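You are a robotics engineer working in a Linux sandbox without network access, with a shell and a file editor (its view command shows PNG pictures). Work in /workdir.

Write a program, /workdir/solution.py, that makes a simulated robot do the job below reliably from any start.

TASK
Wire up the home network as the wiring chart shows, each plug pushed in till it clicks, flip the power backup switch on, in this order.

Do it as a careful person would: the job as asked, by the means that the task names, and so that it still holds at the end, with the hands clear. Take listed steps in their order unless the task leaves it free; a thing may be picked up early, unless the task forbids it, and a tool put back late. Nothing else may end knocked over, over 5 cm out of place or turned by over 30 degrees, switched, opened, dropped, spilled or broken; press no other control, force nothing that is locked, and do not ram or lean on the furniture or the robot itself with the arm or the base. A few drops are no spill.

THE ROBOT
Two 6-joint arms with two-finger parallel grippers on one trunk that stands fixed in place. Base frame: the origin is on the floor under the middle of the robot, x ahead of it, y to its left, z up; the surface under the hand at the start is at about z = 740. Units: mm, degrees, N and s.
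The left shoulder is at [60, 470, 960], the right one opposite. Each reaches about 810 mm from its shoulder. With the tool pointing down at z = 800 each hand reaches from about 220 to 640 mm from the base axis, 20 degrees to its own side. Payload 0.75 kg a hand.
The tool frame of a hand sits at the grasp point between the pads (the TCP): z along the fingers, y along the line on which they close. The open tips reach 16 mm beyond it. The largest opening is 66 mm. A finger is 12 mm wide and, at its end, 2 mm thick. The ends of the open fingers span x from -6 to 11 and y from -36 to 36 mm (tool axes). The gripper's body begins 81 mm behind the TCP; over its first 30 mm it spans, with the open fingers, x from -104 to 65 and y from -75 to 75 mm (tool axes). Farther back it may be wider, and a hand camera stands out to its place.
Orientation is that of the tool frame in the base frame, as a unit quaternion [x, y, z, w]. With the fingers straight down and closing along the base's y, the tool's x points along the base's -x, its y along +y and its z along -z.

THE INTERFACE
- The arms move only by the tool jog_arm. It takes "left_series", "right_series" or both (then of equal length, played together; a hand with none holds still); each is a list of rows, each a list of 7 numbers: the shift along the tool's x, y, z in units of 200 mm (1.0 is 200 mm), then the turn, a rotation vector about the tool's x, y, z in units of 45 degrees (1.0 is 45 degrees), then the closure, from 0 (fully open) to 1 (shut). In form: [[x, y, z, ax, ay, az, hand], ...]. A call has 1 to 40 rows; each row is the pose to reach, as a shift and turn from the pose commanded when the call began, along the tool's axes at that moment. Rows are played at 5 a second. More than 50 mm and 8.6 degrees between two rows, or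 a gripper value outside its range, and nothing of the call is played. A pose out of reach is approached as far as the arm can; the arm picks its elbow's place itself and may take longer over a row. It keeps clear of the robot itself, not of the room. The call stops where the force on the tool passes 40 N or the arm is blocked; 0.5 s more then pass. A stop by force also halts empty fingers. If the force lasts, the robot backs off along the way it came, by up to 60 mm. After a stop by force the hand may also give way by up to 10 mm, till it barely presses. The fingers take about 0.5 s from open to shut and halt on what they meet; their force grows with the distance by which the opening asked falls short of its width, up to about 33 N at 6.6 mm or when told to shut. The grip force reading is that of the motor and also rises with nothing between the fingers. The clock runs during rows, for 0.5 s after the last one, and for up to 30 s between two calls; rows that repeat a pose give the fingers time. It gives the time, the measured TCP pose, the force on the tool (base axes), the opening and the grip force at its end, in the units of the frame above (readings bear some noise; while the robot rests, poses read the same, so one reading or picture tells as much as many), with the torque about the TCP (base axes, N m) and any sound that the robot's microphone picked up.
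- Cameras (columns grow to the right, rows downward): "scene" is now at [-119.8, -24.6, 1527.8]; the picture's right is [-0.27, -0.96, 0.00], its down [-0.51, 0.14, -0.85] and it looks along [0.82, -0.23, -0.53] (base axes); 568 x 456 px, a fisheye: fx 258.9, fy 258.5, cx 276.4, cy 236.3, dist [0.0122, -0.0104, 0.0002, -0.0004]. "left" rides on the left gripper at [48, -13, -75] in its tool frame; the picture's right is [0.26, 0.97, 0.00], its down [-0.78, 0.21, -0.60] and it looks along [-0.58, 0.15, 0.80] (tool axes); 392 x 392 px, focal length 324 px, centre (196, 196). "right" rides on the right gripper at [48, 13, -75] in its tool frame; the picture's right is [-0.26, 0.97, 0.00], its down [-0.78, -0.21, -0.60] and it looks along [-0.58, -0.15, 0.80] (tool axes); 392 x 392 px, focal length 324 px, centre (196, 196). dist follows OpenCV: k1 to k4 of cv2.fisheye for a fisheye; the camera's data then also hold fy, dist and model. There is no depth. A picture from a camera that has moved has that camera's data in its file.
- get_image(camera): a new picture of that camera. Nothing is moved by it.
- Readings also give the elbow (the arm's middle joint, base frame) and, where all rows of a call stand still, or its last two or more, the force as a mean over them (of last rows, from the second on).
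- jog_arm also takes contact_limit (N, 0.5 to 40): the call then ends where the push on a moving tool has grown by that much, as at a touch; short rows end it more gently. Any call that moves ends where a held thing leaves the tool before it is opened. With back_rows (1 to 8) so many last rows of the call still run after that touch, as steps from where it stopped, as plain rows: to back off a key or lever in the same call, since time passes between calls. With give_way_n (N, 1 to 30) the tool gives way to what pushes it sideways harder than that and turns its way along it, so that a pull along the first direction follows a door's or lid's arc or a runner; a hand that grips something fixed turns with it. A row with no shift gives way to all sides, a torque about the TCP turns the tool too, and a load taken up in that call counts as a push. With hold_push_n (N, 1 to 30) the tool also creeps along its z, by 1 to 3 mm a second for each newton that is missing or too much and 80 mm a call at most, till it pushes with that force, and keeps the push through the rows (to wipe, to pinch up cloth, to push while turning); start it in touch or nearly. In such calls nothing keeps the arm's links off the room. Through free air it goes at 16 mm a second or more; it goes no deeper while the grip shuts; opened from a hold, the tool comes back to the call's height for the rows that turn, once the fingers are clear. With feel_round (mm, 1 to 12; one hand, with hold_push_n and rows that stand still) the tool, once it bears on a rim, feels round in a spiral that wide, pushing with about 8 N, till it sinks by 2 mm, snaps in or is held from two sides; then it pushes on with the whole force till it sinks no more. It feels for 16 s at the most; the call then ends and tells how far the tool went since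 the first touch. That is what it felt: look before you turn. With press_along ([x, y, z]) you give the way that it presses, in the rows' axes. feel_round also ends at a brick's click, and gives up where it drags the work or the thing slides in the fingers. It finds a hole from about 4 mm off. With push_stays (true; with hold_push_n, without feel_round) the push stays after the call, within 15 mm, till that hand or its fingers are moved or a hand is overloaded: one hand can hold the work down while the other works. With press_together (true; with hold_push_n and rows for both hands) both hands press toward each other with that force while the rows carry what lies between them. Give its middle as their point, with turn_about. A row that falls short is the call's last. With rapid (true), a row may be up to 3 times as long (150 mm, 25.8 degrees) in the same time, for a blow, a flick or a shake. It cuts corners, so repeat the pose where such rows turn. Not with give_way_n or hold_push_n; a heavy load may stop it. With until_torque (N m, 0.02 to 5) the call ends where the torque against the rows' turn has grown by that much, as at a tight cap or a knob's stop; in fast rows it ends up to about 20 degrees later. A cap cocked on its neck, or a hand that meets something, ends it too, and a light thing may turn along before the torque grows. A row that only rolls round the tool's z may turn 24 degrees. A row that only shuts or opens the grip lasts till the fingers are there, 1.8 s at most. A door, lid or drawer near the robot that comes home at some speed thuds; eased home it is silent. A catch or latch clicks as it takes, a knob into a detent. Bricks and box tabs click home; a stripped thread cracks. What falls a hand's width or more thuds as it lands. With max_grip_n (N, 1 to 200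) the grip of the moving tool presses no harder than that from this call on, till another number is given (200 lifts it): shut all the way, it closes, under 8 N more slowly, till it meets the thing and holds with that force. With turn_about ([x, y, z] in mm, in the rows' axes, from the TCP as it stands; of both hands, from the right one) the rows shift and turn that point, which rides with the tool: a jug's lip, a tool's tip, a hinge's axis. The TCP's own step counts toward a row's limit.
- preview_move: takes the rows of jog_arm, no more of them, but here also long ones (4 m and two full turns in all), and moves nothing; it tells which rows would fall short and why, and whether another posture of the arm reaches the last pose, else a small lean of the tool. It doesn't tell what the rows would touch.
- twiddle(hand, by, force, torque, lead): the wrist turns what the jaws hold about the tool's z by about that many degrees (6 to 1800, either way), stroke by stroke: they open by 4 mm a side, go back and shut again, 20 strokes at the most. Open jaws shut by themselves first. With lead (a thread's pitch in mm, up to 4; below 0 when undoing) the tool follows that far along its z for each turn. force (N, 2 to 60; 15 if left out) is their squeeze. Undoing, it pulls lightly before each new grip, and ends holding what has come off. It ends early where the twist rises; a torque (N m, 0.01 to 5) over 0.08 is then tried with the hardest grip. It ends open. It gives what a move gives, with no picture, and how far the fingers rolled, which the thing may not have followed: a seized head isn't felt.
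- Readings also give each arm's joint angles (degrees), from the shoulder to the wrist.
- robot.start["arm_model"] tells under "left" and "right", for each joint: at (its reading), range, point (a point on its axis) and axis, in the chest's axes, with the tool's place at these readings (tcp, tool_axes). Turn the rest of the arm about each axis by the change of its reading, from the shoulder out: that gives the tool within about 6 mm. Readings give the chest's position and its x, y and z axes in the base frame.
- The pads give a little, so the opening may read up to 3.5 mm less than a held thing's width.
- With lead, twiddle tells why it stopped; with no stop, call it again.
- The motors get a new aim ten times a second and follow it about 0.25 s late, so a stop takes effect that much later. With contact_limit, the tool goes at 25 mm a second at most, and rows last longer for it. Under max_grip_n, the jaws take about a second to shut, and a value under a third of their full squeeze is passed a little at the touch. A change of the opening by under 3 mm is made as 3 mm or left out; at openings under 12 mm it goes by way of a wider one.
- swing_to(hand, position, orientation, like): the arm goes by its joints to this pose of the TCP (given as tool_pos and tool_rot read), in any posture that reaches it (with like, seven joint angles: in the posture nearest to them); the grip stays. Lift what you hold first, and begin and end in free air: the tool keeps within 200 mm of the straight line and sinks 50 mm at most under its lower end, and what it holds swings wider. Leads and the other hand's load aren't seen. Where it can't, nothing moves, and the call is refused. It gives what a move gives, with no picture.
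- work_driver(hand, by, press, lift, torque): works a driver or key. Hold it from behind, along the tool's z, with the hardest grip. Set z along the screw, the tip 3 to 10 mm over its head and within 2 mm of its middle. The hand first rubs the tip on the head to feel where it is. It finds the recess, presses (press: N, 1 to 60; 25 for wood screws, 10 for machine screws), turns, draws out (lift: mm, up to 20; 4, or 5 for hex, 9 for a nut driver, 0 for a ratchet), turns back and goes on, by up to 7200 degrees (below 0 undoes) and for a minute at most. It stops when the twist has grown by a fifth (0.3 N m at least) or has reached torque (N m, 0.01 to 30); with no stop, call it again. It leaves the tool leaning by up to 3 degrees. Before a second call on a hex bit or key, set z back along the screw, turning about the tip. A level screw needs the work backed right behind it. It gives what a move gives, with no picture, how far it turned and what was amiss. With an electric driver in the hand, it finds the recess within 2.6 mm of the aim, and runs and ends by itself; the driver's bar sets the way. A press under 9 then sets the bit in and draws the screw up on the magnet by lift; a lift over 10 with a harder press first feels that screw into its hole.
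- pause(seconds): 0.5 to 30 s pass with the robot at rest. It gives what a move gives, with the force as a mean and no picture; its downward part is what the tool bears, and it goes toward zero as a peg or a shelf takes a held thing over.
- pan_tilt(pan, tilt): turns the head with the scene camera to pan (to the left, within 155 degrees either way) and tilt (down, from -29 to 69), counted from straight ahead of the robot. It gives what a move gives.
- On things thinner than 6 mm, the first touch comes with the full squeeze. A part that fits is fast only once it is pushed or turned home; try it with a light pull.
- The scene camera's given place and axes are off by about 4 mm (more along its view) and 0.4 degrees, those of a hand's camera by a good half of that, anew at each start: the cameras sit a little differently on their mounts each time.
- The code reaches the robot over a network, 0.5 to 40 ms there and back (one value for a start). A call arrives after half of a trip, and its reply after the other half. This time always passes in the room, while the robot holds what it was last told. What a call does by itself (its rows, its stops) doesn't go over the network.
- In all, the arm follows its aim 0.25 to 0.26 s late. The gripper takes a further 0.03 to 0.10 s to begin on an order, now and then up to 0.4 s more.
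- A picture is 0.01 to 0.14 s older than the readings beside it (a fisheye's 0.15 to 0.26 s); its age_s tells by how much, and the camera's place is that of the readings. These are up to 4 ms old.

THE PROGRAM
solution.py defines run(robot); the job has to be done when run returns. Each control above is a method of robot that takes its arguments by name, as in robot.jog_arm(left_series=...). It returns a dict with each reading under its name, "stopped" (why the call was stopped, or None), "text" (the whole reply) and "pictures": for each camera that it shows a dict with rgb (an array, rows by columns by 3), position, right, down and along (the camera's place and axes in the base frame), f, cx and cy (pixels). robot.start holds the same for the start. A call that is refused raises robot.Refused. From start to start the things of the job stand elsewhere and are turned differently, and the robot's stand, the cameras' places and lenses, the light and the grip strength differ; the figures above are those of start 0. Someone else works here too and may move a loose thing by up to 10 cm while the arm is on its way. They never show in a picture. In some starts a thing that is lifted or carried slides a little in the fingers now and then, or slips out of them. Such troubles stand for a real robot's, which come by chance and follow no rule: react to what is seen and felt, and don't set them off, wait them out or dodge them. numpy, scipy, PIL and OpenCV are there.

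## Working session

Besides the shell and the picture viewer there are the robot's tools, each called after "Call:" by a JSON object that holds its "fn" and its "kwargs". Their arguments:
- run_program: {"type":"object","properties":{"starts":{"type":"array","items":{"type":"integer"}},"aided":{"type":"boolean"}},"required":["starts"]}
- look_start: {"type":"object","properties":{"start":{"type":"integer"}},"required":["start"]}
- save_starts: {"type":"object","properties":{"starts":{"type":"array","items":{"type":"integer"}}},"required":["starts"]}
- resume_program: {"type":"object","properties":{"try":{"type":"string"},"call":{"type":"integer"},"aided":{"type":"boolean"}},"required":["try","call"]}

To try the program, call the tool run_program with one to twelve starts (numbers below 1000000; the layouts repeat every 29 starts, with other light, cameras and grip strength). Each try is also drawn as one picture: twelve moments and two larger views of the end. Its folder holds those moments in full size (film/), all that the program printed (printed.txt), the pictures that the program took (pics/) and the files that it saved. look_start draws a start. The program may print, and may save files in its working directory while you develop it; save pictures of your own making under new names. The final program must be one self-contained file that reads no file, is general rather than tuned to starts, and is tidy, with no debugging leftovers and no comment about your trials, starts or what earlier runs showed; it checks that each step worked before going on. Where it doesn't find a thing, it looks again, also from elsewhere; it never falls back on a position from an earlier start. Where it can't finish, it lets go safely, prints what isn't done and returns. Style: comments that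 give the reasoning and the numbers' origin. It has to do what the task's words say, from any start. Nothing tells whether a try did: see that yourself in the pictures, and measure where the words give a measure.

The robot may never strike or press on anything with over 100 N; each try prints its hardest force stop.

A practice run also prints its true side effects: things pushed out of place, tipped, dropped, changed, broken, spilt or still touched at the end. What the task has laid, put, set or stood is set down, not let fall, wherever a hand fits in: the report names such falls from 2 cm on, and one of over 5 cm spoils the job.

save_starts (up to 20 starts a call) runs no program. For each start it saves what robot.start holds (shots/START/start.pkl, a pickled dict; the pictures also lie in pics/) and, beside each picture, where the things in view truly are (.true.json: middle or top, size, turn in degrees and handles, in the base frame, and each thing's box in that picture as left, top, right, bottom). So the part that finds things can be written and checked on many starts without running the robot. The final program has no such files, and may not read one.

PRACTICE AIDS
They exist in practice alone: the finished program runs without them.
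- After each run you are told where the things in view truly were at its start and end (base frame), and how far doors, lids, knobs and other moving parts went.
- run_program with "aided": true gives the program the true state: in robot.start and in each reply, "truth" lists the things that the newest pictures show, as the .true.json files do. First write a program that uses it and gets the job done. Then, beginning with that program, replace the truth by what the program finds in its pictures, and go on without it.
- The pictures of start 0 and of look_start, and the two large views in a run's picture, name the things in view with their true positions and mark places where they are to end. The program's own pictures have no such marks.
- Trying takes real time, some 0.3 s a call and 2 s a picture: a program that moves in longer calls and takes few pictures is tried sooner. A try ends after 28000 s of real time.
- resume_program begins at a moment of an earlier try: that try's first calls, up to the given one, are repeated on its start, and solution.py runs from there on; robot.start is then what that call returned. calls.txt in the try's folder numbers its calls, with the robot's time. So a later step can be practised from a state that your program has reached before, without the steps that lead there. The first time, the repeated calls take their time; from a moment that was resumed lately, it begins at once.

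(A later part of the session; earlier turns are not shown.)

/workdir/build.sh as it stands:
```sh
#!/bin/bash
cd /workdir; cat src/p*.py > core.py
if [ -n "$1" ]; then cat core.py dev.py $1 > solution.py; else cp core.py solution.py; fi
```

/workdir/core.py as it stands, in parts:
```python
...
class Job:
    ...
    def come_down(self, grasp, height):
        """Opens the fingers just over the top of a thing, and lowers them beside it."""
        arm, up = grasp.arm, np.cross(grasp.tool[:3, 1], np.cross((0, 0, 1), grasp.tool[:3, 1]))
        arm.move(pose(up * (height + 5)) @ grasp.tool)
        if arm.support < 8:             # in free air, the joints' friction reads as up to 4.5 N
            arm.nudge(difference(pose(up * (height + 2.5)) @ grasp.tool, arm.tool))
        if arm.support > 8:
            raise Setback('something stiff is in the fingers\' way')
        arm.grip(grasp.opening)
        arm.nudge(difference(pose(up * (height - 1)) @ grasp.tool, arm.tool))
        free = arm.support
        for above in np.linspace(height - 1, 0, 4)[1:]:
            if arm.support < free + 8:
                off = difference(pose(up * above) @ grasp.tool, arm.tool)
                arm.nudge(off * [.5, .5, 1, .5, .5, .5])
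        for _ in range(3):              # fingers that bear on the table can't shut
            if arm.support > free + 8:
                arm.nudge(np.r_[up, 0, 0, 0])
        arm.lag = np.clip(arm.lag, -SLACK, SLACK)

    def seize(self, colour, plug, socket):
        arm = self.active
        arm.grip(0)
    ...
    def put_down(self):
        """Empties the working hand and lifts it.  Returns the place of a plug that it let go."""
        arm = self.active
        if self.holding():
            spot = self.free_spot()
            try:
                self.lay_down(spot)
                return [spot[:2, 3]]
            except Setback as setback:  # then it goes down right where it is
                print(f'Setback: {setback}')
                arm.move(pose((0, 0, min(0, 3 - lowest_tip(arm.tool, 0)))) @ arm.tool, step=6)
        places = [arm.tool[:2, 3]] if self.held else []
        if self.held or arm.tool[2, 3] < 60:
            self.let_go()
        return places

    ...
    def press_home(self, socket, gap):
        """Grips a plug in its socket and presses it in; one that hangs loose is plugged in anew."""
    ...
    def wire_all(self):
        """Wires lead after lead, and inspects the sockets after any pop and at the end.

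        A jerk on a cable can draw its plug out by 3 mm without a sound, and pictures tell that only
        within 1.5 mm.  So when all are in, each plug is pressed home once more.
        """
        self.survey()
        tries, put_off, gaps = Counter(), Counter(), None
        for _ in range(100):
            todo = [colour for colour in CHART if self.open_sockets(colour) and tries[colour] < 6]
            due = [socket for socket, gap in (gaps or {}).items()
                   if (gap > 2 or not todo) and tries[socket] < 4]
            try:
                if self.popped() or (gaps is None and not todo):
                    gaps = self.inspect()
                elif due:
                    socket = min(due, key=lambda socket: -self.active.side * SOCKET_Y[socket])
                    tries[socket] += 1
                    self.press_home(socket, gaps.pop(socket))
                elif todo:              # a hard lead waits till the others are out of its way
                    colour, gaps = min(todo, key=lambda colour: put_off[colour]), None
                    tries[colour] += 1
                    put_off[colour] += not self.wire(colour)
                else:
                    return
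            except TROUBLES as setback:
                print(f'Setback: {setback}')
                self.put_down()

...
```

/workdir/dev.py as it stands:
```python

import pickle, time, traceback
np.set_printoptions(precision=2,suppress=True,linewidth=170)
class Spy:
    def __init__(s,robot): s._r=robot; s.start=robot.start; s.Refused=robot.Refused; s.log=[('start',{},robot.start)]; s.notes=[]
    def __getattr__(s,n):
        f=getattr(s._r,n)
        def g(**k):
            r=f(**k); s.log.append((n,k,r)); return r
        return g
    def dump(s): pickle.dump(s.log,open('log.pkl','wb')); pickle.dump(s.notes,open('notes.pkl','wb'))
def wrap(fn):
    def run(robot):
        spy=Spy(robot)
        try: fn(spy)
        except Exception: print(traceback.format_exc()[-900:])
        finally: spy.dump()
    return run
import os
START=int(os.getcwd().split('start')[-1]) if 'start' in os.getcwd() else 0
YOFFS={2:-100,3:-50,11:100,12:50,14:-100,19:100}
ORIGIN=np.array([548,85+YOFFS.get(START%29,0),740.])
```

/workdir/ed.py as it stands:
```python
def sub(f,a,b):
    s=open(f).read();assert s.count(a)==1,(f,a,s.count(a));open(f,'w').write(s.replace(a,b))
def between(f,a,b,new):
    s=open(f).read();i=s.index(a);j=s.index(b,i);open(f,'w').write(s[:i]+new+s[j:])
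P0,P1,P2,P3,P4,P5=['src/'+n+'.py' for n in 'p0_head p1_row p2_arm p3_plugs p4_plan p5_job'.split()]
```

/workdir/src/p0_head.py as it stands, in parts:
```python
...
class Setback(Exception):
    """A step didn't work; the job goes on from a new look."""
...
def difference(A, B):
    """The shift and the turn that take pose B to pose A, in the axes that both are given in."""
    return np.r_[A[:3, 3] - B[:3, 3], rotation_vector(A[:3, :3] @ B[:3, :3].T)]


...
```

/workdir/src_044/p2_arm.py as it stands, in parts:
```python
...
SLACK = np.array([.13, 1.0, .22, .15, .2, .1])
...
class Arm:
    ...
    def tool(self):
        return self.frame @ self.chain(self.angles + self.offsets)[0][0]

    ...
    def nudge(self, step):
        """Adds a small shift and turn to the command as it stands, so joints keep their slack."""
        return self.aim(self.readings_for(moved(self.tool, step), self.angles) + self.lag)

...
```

```bash
cd /workdir && cp -r src src_045 && cat > fix9.py <<'EOF'
from ed import *
sub(P5,"""                    self.press_home(socket, gaps.pop(socket))
""","""                    self.press_home(socket, gaps[socket])
                    del gaps[socket]
""")
sub(P5,"""                arm.nudge(np.r_[up, 0, 0, 0])
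        arm.lag = np.clip(arm.lag, -SLACK, SLACK)
""","""                arm.nudge(np.r_[up, 0, 0, 0])
        if difference(arm.tool, grasp.tool)[:3] @ up > 7:
            raise Setback('the fingers came down on top of something')
        arm.lag = np.clip(arm.lag, -SLACK, SLACK)
""")
sub(P5,"arm.tool[2, 3] < 60:","arm.tool[2, 3] < 70:")
EOF
python fix9.py && sed -n 1,355p src/p2_arm.py
```

```text
# ------------------------------------------------------------------------------------------------
# The arms
# ------------------------------------------------------------------------------------------------
FULL_OPENING = 66.0
TIP_Z, TIP_BACK = 16.3, 7.5     # the fingertips' end and its rear corner, in tool axes
# A finger's outline as its camera sees it (tool x, distance outward from the pad, tool z), fitted
# to pictures at several openings: up the outer edge, the tip's three corners, up the inner edge.
FINGER = np.array([[11.9, 11.6, -5.5], [TIP_BACK, 2.1, TIP_Z], [TIP_BACK, 0, TIP_Z],
                   [-2.0, 0, TIP_Z - .2], [-19.0, 4.7, -30.5]])
# How far each joint trails its command through friction, from fits of command against reading.
# At the shoulder that is 8 mm of tool height, so every reversal has to take up this slack first.
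SLACK = np.array([.13, 1.0, .22, .15, .2, .1])
STIFFNESS = np.array([4.3, 4.5, 5.0, .9, 2.7, .5])   # N m per degree, from pressing on the table
WRIST_REACH = 585               # shoulder to wrist; the arm is straight, and limp, at 606
NEAREST = 200                   # from 175 on, the hand meets the arm's own foot
# The robot keeps its gripper clear of its trunk.  By preview_move, these points of the gripper's
# body have to stay ahead of x = 186 in the base frame; the joints' slack adds 5 mm to that.
TRUNK_X = 191
GRIPPER = [(x, y, z) for x, y in ((45, 0), (0, 75), (0, -75), (-104, 0)) for z in (-81, -111)]


def finger_outline(opening, side):
    return FINGER * [1, side, 1] + [0, side * opening / 2, 0]


class Arm:
    """One arm.  Its poses are true ones, in the row frame, as far as they have been learned."""

    def __init__(self, robot, hand, row):
        self.robot, self.hand = robot, hand
        self.side = 1 if hand == 'left' else -1
        model = robot.start['arm_model'][hand]
        self.moving = [0, 1, 3, 4, 5, 6]        # the third of the seven joints is fixed
        chest = np.array(robot.start['chest position'])
        self.zero = np.array(model['at'])[self.moving]
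        self.limits = np.array(model['range'])[self.moving]
        self.points = np.array(model['point'])[self.moving] + chest
        axes = np.array(model['axis'])[self.moving]
        self.axes = axes / np.linalg.norm(axes, axis=1)[:, None]
        self.zero_pose = pose(np.array(model['tcp']) + chest,
                              Rotation.from_matrix(np.transpose(model['tool_axes'])).as_matrix())
        # The camera in the tool frame, from the robot's description.
        s = self.side
        lens = [[.255 * s, .967, 0], [-.7756, .204 * s, -.5975], [-.5775, .153 * s, .802]]
        self.drawn_mount = pose((48, -13 * s, -75),
                                Rotation.from_matrix(np.transpose(lens)).as_matrix())
        self.finger_mount = self.drawn_mount
        self.mount_known = False
        self.row = row
        self.fixes = []
        self.adopt(np.zeros(15))
        self.lag = np.zeros(6)
        self.closure = 0.0
        self.heard = ''                         # the sounds since someone last emptied this
        self.stopped = None                     # why the last move ended early
        self.read(robot.start)

    # ---- kinematics

    def chain(self, angles):
        """Tool poses, joint axes and points on them in the base frame, for rows of joint angles."""
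        turns = np.radians(np.atleast_2d(angles) - self.zero)
        R, t = np.tile(np.eye(3), (len(turns), 1, 1)), np.zeros((len(turns), 3))
        axes, points = [], []
        for axis, point, angle in zip(self.axes, self.points, turns.T[:, :, None, None]):
            axes.append(R @ axis)
            points.append(R @ point + t)
            K = np.cross(np.eye(3), axis)
            R = R @ (np.eye(3) + np.sin(angle) * K + (1 - np.cos(angle)) * K @ K)
            t = points[-1] - R @ point
        T = np.tile(np.eye(4), (len(turns), 1, 1))
        T[:, :3, :3], T[:, :3, 3] = R, t
        return T @ self.zero_pose, np.stack(axes, 1), np.stack(points, 1)

    def joints_for(self, target, angles, free=6):
        """The joint angles nearest to the given ones that put the tool at a base-frame pose.

        If only the first three joints are free, they put it at that pose's place.
        """
        lever = np.repeat([1, 3.5], 3)          # a degree counts as its arc at the 200 mm hand
        for _ in range(25):
            (T,), (axes,), (points,) = self.chain(angles)
            error = (difference(target, T) * lever)[:free]
            if np.abs(error).max() < .02:
                break
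            slope = np.c_[np.radians(np.cross(axes, T[:3, 3] - points)), axes] * lever
            slope = slope[:free, :free]
            step = np.linalg.solve(slope @ slope.T + .002 * np.eye(free), slope @ error)
            angles = angles + np.pad(step, (0, 6 - free)) / max(1, np.abs(step).max() / 20)
        return angles

    def readings_for(self, target, angles, free=6):
        target = inverse(self.frame) @ target
        return self.joints_for(target, angles + self.offsets, free) - self.offsets

    def stretch(self, target):
        """The distance from shoulder to wrist with the tool at the target."""
        return np.linalg.norm(apply(target, (0, 0, -200)) - apply(self.frame, self.points[1]))

    def bearing(self, target):
        """The direction from the shoulder to the wrist, seen from above."""
        return direction_of(apply(target, (0, 0, -200)) - apply(self.frame, self.points[1]))

    def yaw(self, target):
        """The hand's heading, counted the way round that the wrist can turn to it."""
        return self.bearing(target) + wrapped(heading(target) + 180 - self.bearing(target))

    def posture(self, target):
        """The joint angles for a pose, of the wrist's two postures the one that is bent forward."""
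        inward = -self.side * self.bearing(target)
        guess = np.array([inward, 0, 80, 0, 95, inward + self.side * self.yaw(target)])
        angles = self.readings_for(target, guess)
        if angles[4] + self.offsets[4] < 0:
            angles[3:] = angles[3] + 180, -angles[4] - 2 * self.offsets[4], angles[5] + 180
        return wrapped(angles)

    def within_limits(self, angles):
        return np.all((angles > self.limits[:, 0] + 4) & (angles < self.limits[:, 1] - 4))

    def reaches(self, target, stretch=WRIST_REACH):
        if not NEAREST < self.stretch(target) < stretch:
            return False
        angles = self.posture(target)
        # The hand's bend from the forearm.  To pitch up beyond the straight wrist, the forearm has
        # to roll round that singular posture, and it needs some degrees to the side for that.
        roll = np.radians(angles[3])
        down, aside = (angles[4] + self.offsets[4]) * np.array([np.cos(roll), abs(np.sin(roll))])
        return ((down > 6 or aside > max(6, -down)) and self.within_limits(angles)
                and apply(self.chain(angles)[0][0], GRIPPER)[:, 0].min() > TRUNK_X)

    def path(self, target, step):
        """Joint angles along the straight line to the target, at most `step` mm apart.

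        Where the wrist would straighten or meet a stop on the way, its joints turn evenly instead.
        """
        start = self.tool
        way = difference(target, start)
        count = int(max(np.linalg.norm(way[:3]) / step, np.linalg.norm(way[3:]) / 4.5)) + 1
        poses = [moved(start, way * share) for share in np.arange(1, count + 1) / count]
        path = [self.angles]
        for T in poses:
            path.append(self.readings_for(T, path[-1]))
        if all(angles[4] + self.offsets[4] > 4 and self.within_limits(angles)
               for angles in path[1:]):
            return path
        guesses = np.linspace(self.angles, self.posture(target), count + 1)[1:]
        return path[:1] + [self.readings_for(T, guess, 3) for T, guess in zip(poses, guesses)]

    def read(self, reply):
        # The pose is given more finely than the joint angles, so these are worked out from it.
        self.angles = self.joints_for(
            pose(reply[self.hand + '_tool_pos'],
                 Rotation.from_quat(reply[self.hand + '_tool_rot']).as_matrix()),
            np.array(reply[self.hand + '_joint angles'])[self.moving])
        self.opening = reply[self.hand + '_grip_width']
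        self.support = reply[self.hand + '_force'][2]

    @property
    def tool(self):
        return self.frame @ self.chain(self.angles + self.offsets)[0][0]

    @property
    def camera(self):
        return self.tool @ self.mount

    # ---- learning where the hand truly is

    def adopt(self, errors):
        """Takes on six joint offsets, the base's shift and turn, and the camera's turn."""
        self.errors, self.offsets = errors, errors[:6]
        shoulder = pose(self.points[1])
        self.frame = moved(inverse(self.row) @ shoulder, errors[6:12]) @ inverse(shoulder)
        self.mount = pose(axes=turn(*errors[12:])) @ self.finger_mount

    def learn(self, fix):
        """Fits the arm's errors to all camera fixes so far."""
        # Single fixes scatter by 0.4 mm and 0.1 degrees more than their patches account for.
        spread = (np.linalg.inv(fix.information + 1e-4 * np.eye(6))
                  + np.diag(np.repeat([.4, .1], 3) ** 2))
        self.fixes.append((self.angles, fix.camera, np.linalg.cholesky(np.linalg.inv(spread)).T))
        angles, seen, weights = (np.array(column) for column in zip(*self.fixes))

        def residuals(errors):
            self.adopt(errors)
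            T = self.frame @ self.chain(angles + self.offsets)[0] @ self.mount
            miss = np.c_[T[:, :3, 3] - seen[:, :3, 3],
                         rotation_vector(T[:, :3, :3] @ seen[:, :3, :3].transpose(0, 2, 1))]
            return np.einsum('nij,nj->ni', weights, miss).ravel()

        # Expected sizes: the wrist's joints are off the most; the scene camera gave the row's place
        # within about 10 mm and a degree; the table's height is known.
        sigma = [1, 1, 1, 3, 3, 3, 12, 12, 3, .7, .7, 1.2, .3, .3, .3]
        scales = (200, 50, 12, 3, 2) if len(self.fixes) < 12 else (4, 2)
        self.adopt(robust_fit(residuals, self.errors, np.zeros(15), sigma, scales))

    def measure_mount(self, pictures):
        """Finds the camera's place on the hand from the fingers in (picture, opening) pairs."""
        along = np.linspace(.08, .92, 16)[:, None]

        def edges(opening, mount):
            """Pixels on the fingers' two long edges and the tip's, with normals pointing out."""
            pixels, normals = [], []
            for side in (-1, 1):
                corners = finger_outline(opening, side)
                for k, shares in ((0, along), (2, along[4:12:2]), (3, along)):
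                    line = project(mount, corners[k] + shares * (corners[k + 1] - corners[k]))
                    way = (line[-1] - line[0]) / np.linalg.norm(line[-1] - line[0])
                    pixels.append(line)
                    normals.append(np.tile([-way[1] * side, way[0] * side], (len(line), 1)))
            return np.vstack(pixels), np.vstack(normals)

        shift = np.zeros(6)
        for reach in (28, 14, 7, 3):            # pixels; a mount 5 mm off shifts the tips by 18
            marks = []
            for rgb, opening in pictures:
                pixels, normals = edges(opening, moved(self.drawn_mount, shift))
                steps = np.arange(-reach - 2, reach + 2.1, .5)
                profile = sample(cv2.GaussianBlur(grey(rgb), (0, 0), .6),
                                 pixels[:, None] + steps[:, None] * normals[:, None], np.nan)
                rise = np.nan_to_num(profile[:, 4:] - profile[:, :-4])
                contrast = np.nan_to_num(rise / (profile[:, :-4] + .1))
                near = np.abs(np.arange(rise.shape[1]) - contrast.argmax(1)[:, None]) <= 3
                weight = np.clip(rise, 0, None) * near + 1e-9
                marks.append((pixels + normals * (weight @ steps[2:-2] / weight.sum(1))[:, None],
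                              normals, contrast.max(1) > .5))

            def residuals(x):
                return np.concatenate([
                    ((edges(opening, moved(self.drawn_mount, x))[0] - at) * normals).sum(1)[clear]
                    for (_, opening), (at, normals, clear) in zip(pictures, marks)])

            shift = robust_fit(residuals, shift, np.zeros(6), [1, 1, 1, .08, .08, .08],
                               (reach / 2, reach / 4, reach / 8))
        self.finger_mount = moved(self.drawn_mount, shift)
        self.mount_known = True
        self.adopt(self.errors)

    def unhidden(self, margin=3):
        """The pixels that the fingers don't cover."""
        covered = np.zeros((PIXELS, PIXELS), np.uint8)
        for side in (-1, 1):
            p = project(self.mount, finger_outline(self.opening, side))
            outer, inner = (b + 900 * (a - b) / np.linalg.norm(a - b)
                            for a, b in ((p[0], p[1]), (p[4], p[3])))
            fill(covered, np.vstack([outer, p[1:4], inner, outer + inner - p[2]]))
        margin = margin if self.mount_known else 20
        return cv2.dilate(covered, np.ones((2 * margin + 1,) * 2)) == 0

    def picture(self):
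        return self.call('get_image', camera=self.hand)['pictures'][self.hand]['rgb']

    def orient(self, rgb, usable):
        """Learns from the row in a picture just taken.  Returns the Fix, or None."""
        practised = len(self.fixes) >= 5
        # Before anything is learned the camera may be off by 6 degrees and 15 mm: 50 pixels.
        doubt, reach = ((1.0, .3), 9) if practised else ((8, 4), 55)
        fix = locate_camera(rgb, usable, self.camera, doubt, reach)
        if fix is not None and fix.count >= (6 if practised else 25):
            self.learn(fix)
        return fix

    # ---- moving

    def call(self, control, **arguments):
        try:
            reply = getattr(self.robot, control)(**arguments)
        except self.robot.Refused as refusal:
            raise Setback(f'the robot refused a call: {refusal}') from refusal
        self.heard += str(reply.get('heard') or '')
        return reply

    def jog(self, rows, **options):
        """Plays rows; tells whether the call ran to its end."""
        reply = self.call('jog_arm', **{self.hand + '_series': rows}, **options)
        self.read(reply)
        self.stopped = reply['stopped']
        if self.stopped:                        # a stop sets the command to the reading
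            self.lag = np.zeros(6)
        return not self.stopped

    def command(self, angles):
        """Plays rows of commanded joint angles; the command so far is the reading plus the lag."""
        rows = np.vstack([self.angles + self.lag, angles])
        while True:     # a row may be 50 mm and 8.6 degrees long, and turn a joint by 30 degrees
            T = self.chain(rows)[0]
            steps = np.array([difference(after, before) for before, after in zip(T, T[1:])])
            long = np.flatnonzero((np.linalg.norm(steps.reshape(-1, 2, 3), axis=2) > (45, 8)).any(1)
                                  | (np.abs(np.diff(rows, axis=0)).max(1) > 15))
            if not len(long):
                break
            rows = np.insert(rows, long + 1, (rows[long] + rows[long + 1]) / 2, axis=0)
        return all(self.jog([[*step[:3, 3] / 200, *rotation_vector(step[:3, :3]) / 45, self.closure]
                             for step in inverse(T[first]) @ T[first + 1:first + 41]])
                   for first in range(0, len(T) - 1, 40))

    def move(self, target, step=22.0):
        """Goes to the target on a straight line, by at most `step` mm in a row."""
        path, lag, rows = self.path(target, step), self.lag, []
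        for before, angles in zip(path, path[1:]):
            # A joint that is to stay within a few hundredths of a degree is left where it is.
            turns = np.abs(angles - before) > .03 / (len(path) - 1)
            lag = np.where(turns, SLACK * np.sign(angles - before), lag)
            if not rows and np.abs(lag - self.lag).max() > .2:
                rows.append(before + lag)
            rows.append(angles + lag)
        began = self.angles
        if not self.command(rows + rows[-1:]):
            raise Setback(self.stopped)
        # A joint that has truly moved trails by its whole slack, the others by what is left over.
        turned = (np.abs(self.angles - began) > .3) & (np.abs(lag) == SLACK)
        self.lag = np.where(turned, lag, np.clip(rows[-1] - self.angles, -SLACK, SLACK))
        if np.linalg.norm(difference(target, self.tool)) > 20:      # twice what the slack explains
            raise Setback(f'the {self.hand} hand fell short of its aim')

    def travel(self, target, height=110):
        """Goes up till the TCP is at least that high, across, and down to the target."""
        start, end = (pose((0, 0, max(0, height - T[2, 3]))) @ T for T in (self.tool, target))
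        way = [start, end]
        if abs(self.yaw(end) - self.yaw(start)) > 120:  # the short way round may meet a stop
            way.insert(1, tool_pose((start[:3, 3] + end[:3, 3]) / 2,
                                    (self.yaw(start) + self.yaw(end)) / 2, 10))
        for T in way:
            if np.linalg.norm(difference(T, self.tool)) > 6:
                self.move(T)
        if target[2, 3] < height:
            self.move(target)

    def aim(self, angles):
        """Commands these joint angles as they are, and gives the arm time to get there."""
        done = self.command([(self.angles + self.lag + angles) / 2, angles, angles])
        if done:
            self.lag = angles - self.angles
        return done

    def nudge(self, step):
        """Adds a small shift and turn to the command as it stands, so joints keep their slack."""
        return self.aim(self.readings_for(moved(self.tool, step), self.angles) + self.lag)

    def press(self, target, slack, force, point):
        """Aims at the target while pushing with a force (N) at a point.

        A blocked tool that is merely told to go on pushes sideways half as hard as ahead, because
        the joints differ in stiffness.  So force is asked for as the joint torques that make it.
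        """
        _, (axes,), (points,) = self.chain(self.angles + self.offsets)
        levers = np.cross(axes, apply(inverse(self.frame), point) - points)
        torques = levers @ (self.frame[:3, :3].T @ force) / 1000
        return self.aim(self.readings_for(target, self.angles) + slack + torques / STIFFNESS)

    def grip(self, opening):
        self.closure, commanded = 1 - min(1, opening / FULL_OPENING), self.angles + self.lag
        if self.jog([[0, 0, 0, 0, 0, 0, self.closure]] * 3):
            self.lag = commanded - self.angles  # an arm that waits creeps up to its command
```

```bash
cd /workdir && cat > fix10.py <<'EOF'
from ed import *
sub(P5,"""                   if (gap > 2 or not todo) and tries[socket] < 4]""",
"""                   if socket in self.seated and (gap > 2 or not todo) and tries[socket] < 4]""")
EOF
python fix10.py && ./build.sh j1.py && awk 'length>100{print FILENAME": "FNR}' src/*.py; python -c "
import core
print([ (n, n%29) for n in range(2407,2436)])"; cat j1.py | head -30
```

```text
[(2407, 0), (2408, 1), (2409, 2), (2410, 3), (2411, 4), (2412, 5), (2413, 6), (2414, 7), (2415, 8), (2416, 9), (2417, 10), (2418, 11), (2419, 12), (2420, 13), (2421, 14), (2422, 15), (2423, 16), (2424, 17), (2425, 18), (2426, 19), (2427, 20), (2428, 21), (2429, 22), (2430, 23), (2431, 24), (2432, 25), (2433, 26), (2434, 27), (2435, 28)]
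import sys
def ypr(P): return Rotation.from_matrix(P[:3,:3]).as_euler('ZYX',degrees=True).round().astype(int)
Base=Job
FILM=False
ONLY=tuple(CHART)
class Job(Base):
    def __init__(s,r): Base.__init__(s,r);s.out=open('trace.txt','w')
    def say(s,*a): print(f"[{len(s.robot.log)-1}]",*a,file=s.out,flush=True)
    def err(s,col,P):
        r=[r for n,k,r in s.robot.log if n=='get_image'][-1];c=apply(P,((shape_of(col).nose-10)/2,0,0))
        T=[t for t in r.get('truth',[]) if t['name'].startswith(col) and t['name'].endswith('plug') and np.linalg.norm(t['centre']-ORIGIN-c)<25]
        if not T: return None
        t=min(T,key=lambda t:np.linalg.norm(t['centre']-ORIGIN-c));return np.r_[turn(z=-heading(P))@(c-(t['centre']-ORIGIN)),ypr(P)[1]-(90-t['tilt'])].round(1)
    def observe(s,*a,**k):
        v=Base.observe(s,*a,**k);a=s.active;r=s.robot.log[-1][2]
        s.robot.notes.append(dict(call=len(s.robot.log)-1,tag=sys._getframe(1).f_code.co_name,hand=a.hand,rgb=r['pictures'][a.hand]['rgb'],camera=a.camera,tool=a.tool,mount=a.mount,free=v.known,opening=a.opening,truth=r.get('truth'),origin=ORIGIN,held=s.held and tuple(s.held),seated=dict(s.seated)))
        return v
    def plan_grasp(s,plug,k,arms=None):
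        g=Base.plan_grasp(s,plug,k,arms)
        if arms: s.say('  lies',ypr(plug.pose),'err',s.err(plug.colour,plug.pose),g and (g.socket,round(g.opening)))
        return g
    def found(s): s.say('  found',[(p.colour[:3],*p.pose[:2,3].round().astype(int).tolist()) for p in s.loose])
    def survey(s): s.say('SWEEP 0');Base.survey(s);s.found()
    def sweep(s,col,c): s.say('SWEEP',col,c);Base.sweep(s,col,c);s.found()
    def draw_out(s,col,avoid):
        s.plan=None;n=len(s.robot.log)
        try: r=Base.draw_out(s,col,avoid)
        except Setback as e: s.say('DRAG',col,'SETBACK',e);raise
        if r: s.say(f'DRAG {col} from call {n}',s.plan[0].hand,'off' if avoid.any() else '',[(*T[:2,3].round().astype(int).tolist(),round(s.plan[0].yaw(T))) for T in (s.plan[1][0],s.plan[1][1],s.plan[1][-1])],'->',[(*p.pose[:2,3].round().astype(int).tolist(),round(heading(p.pose))) for p in s.sighted(col)])
        return r
```

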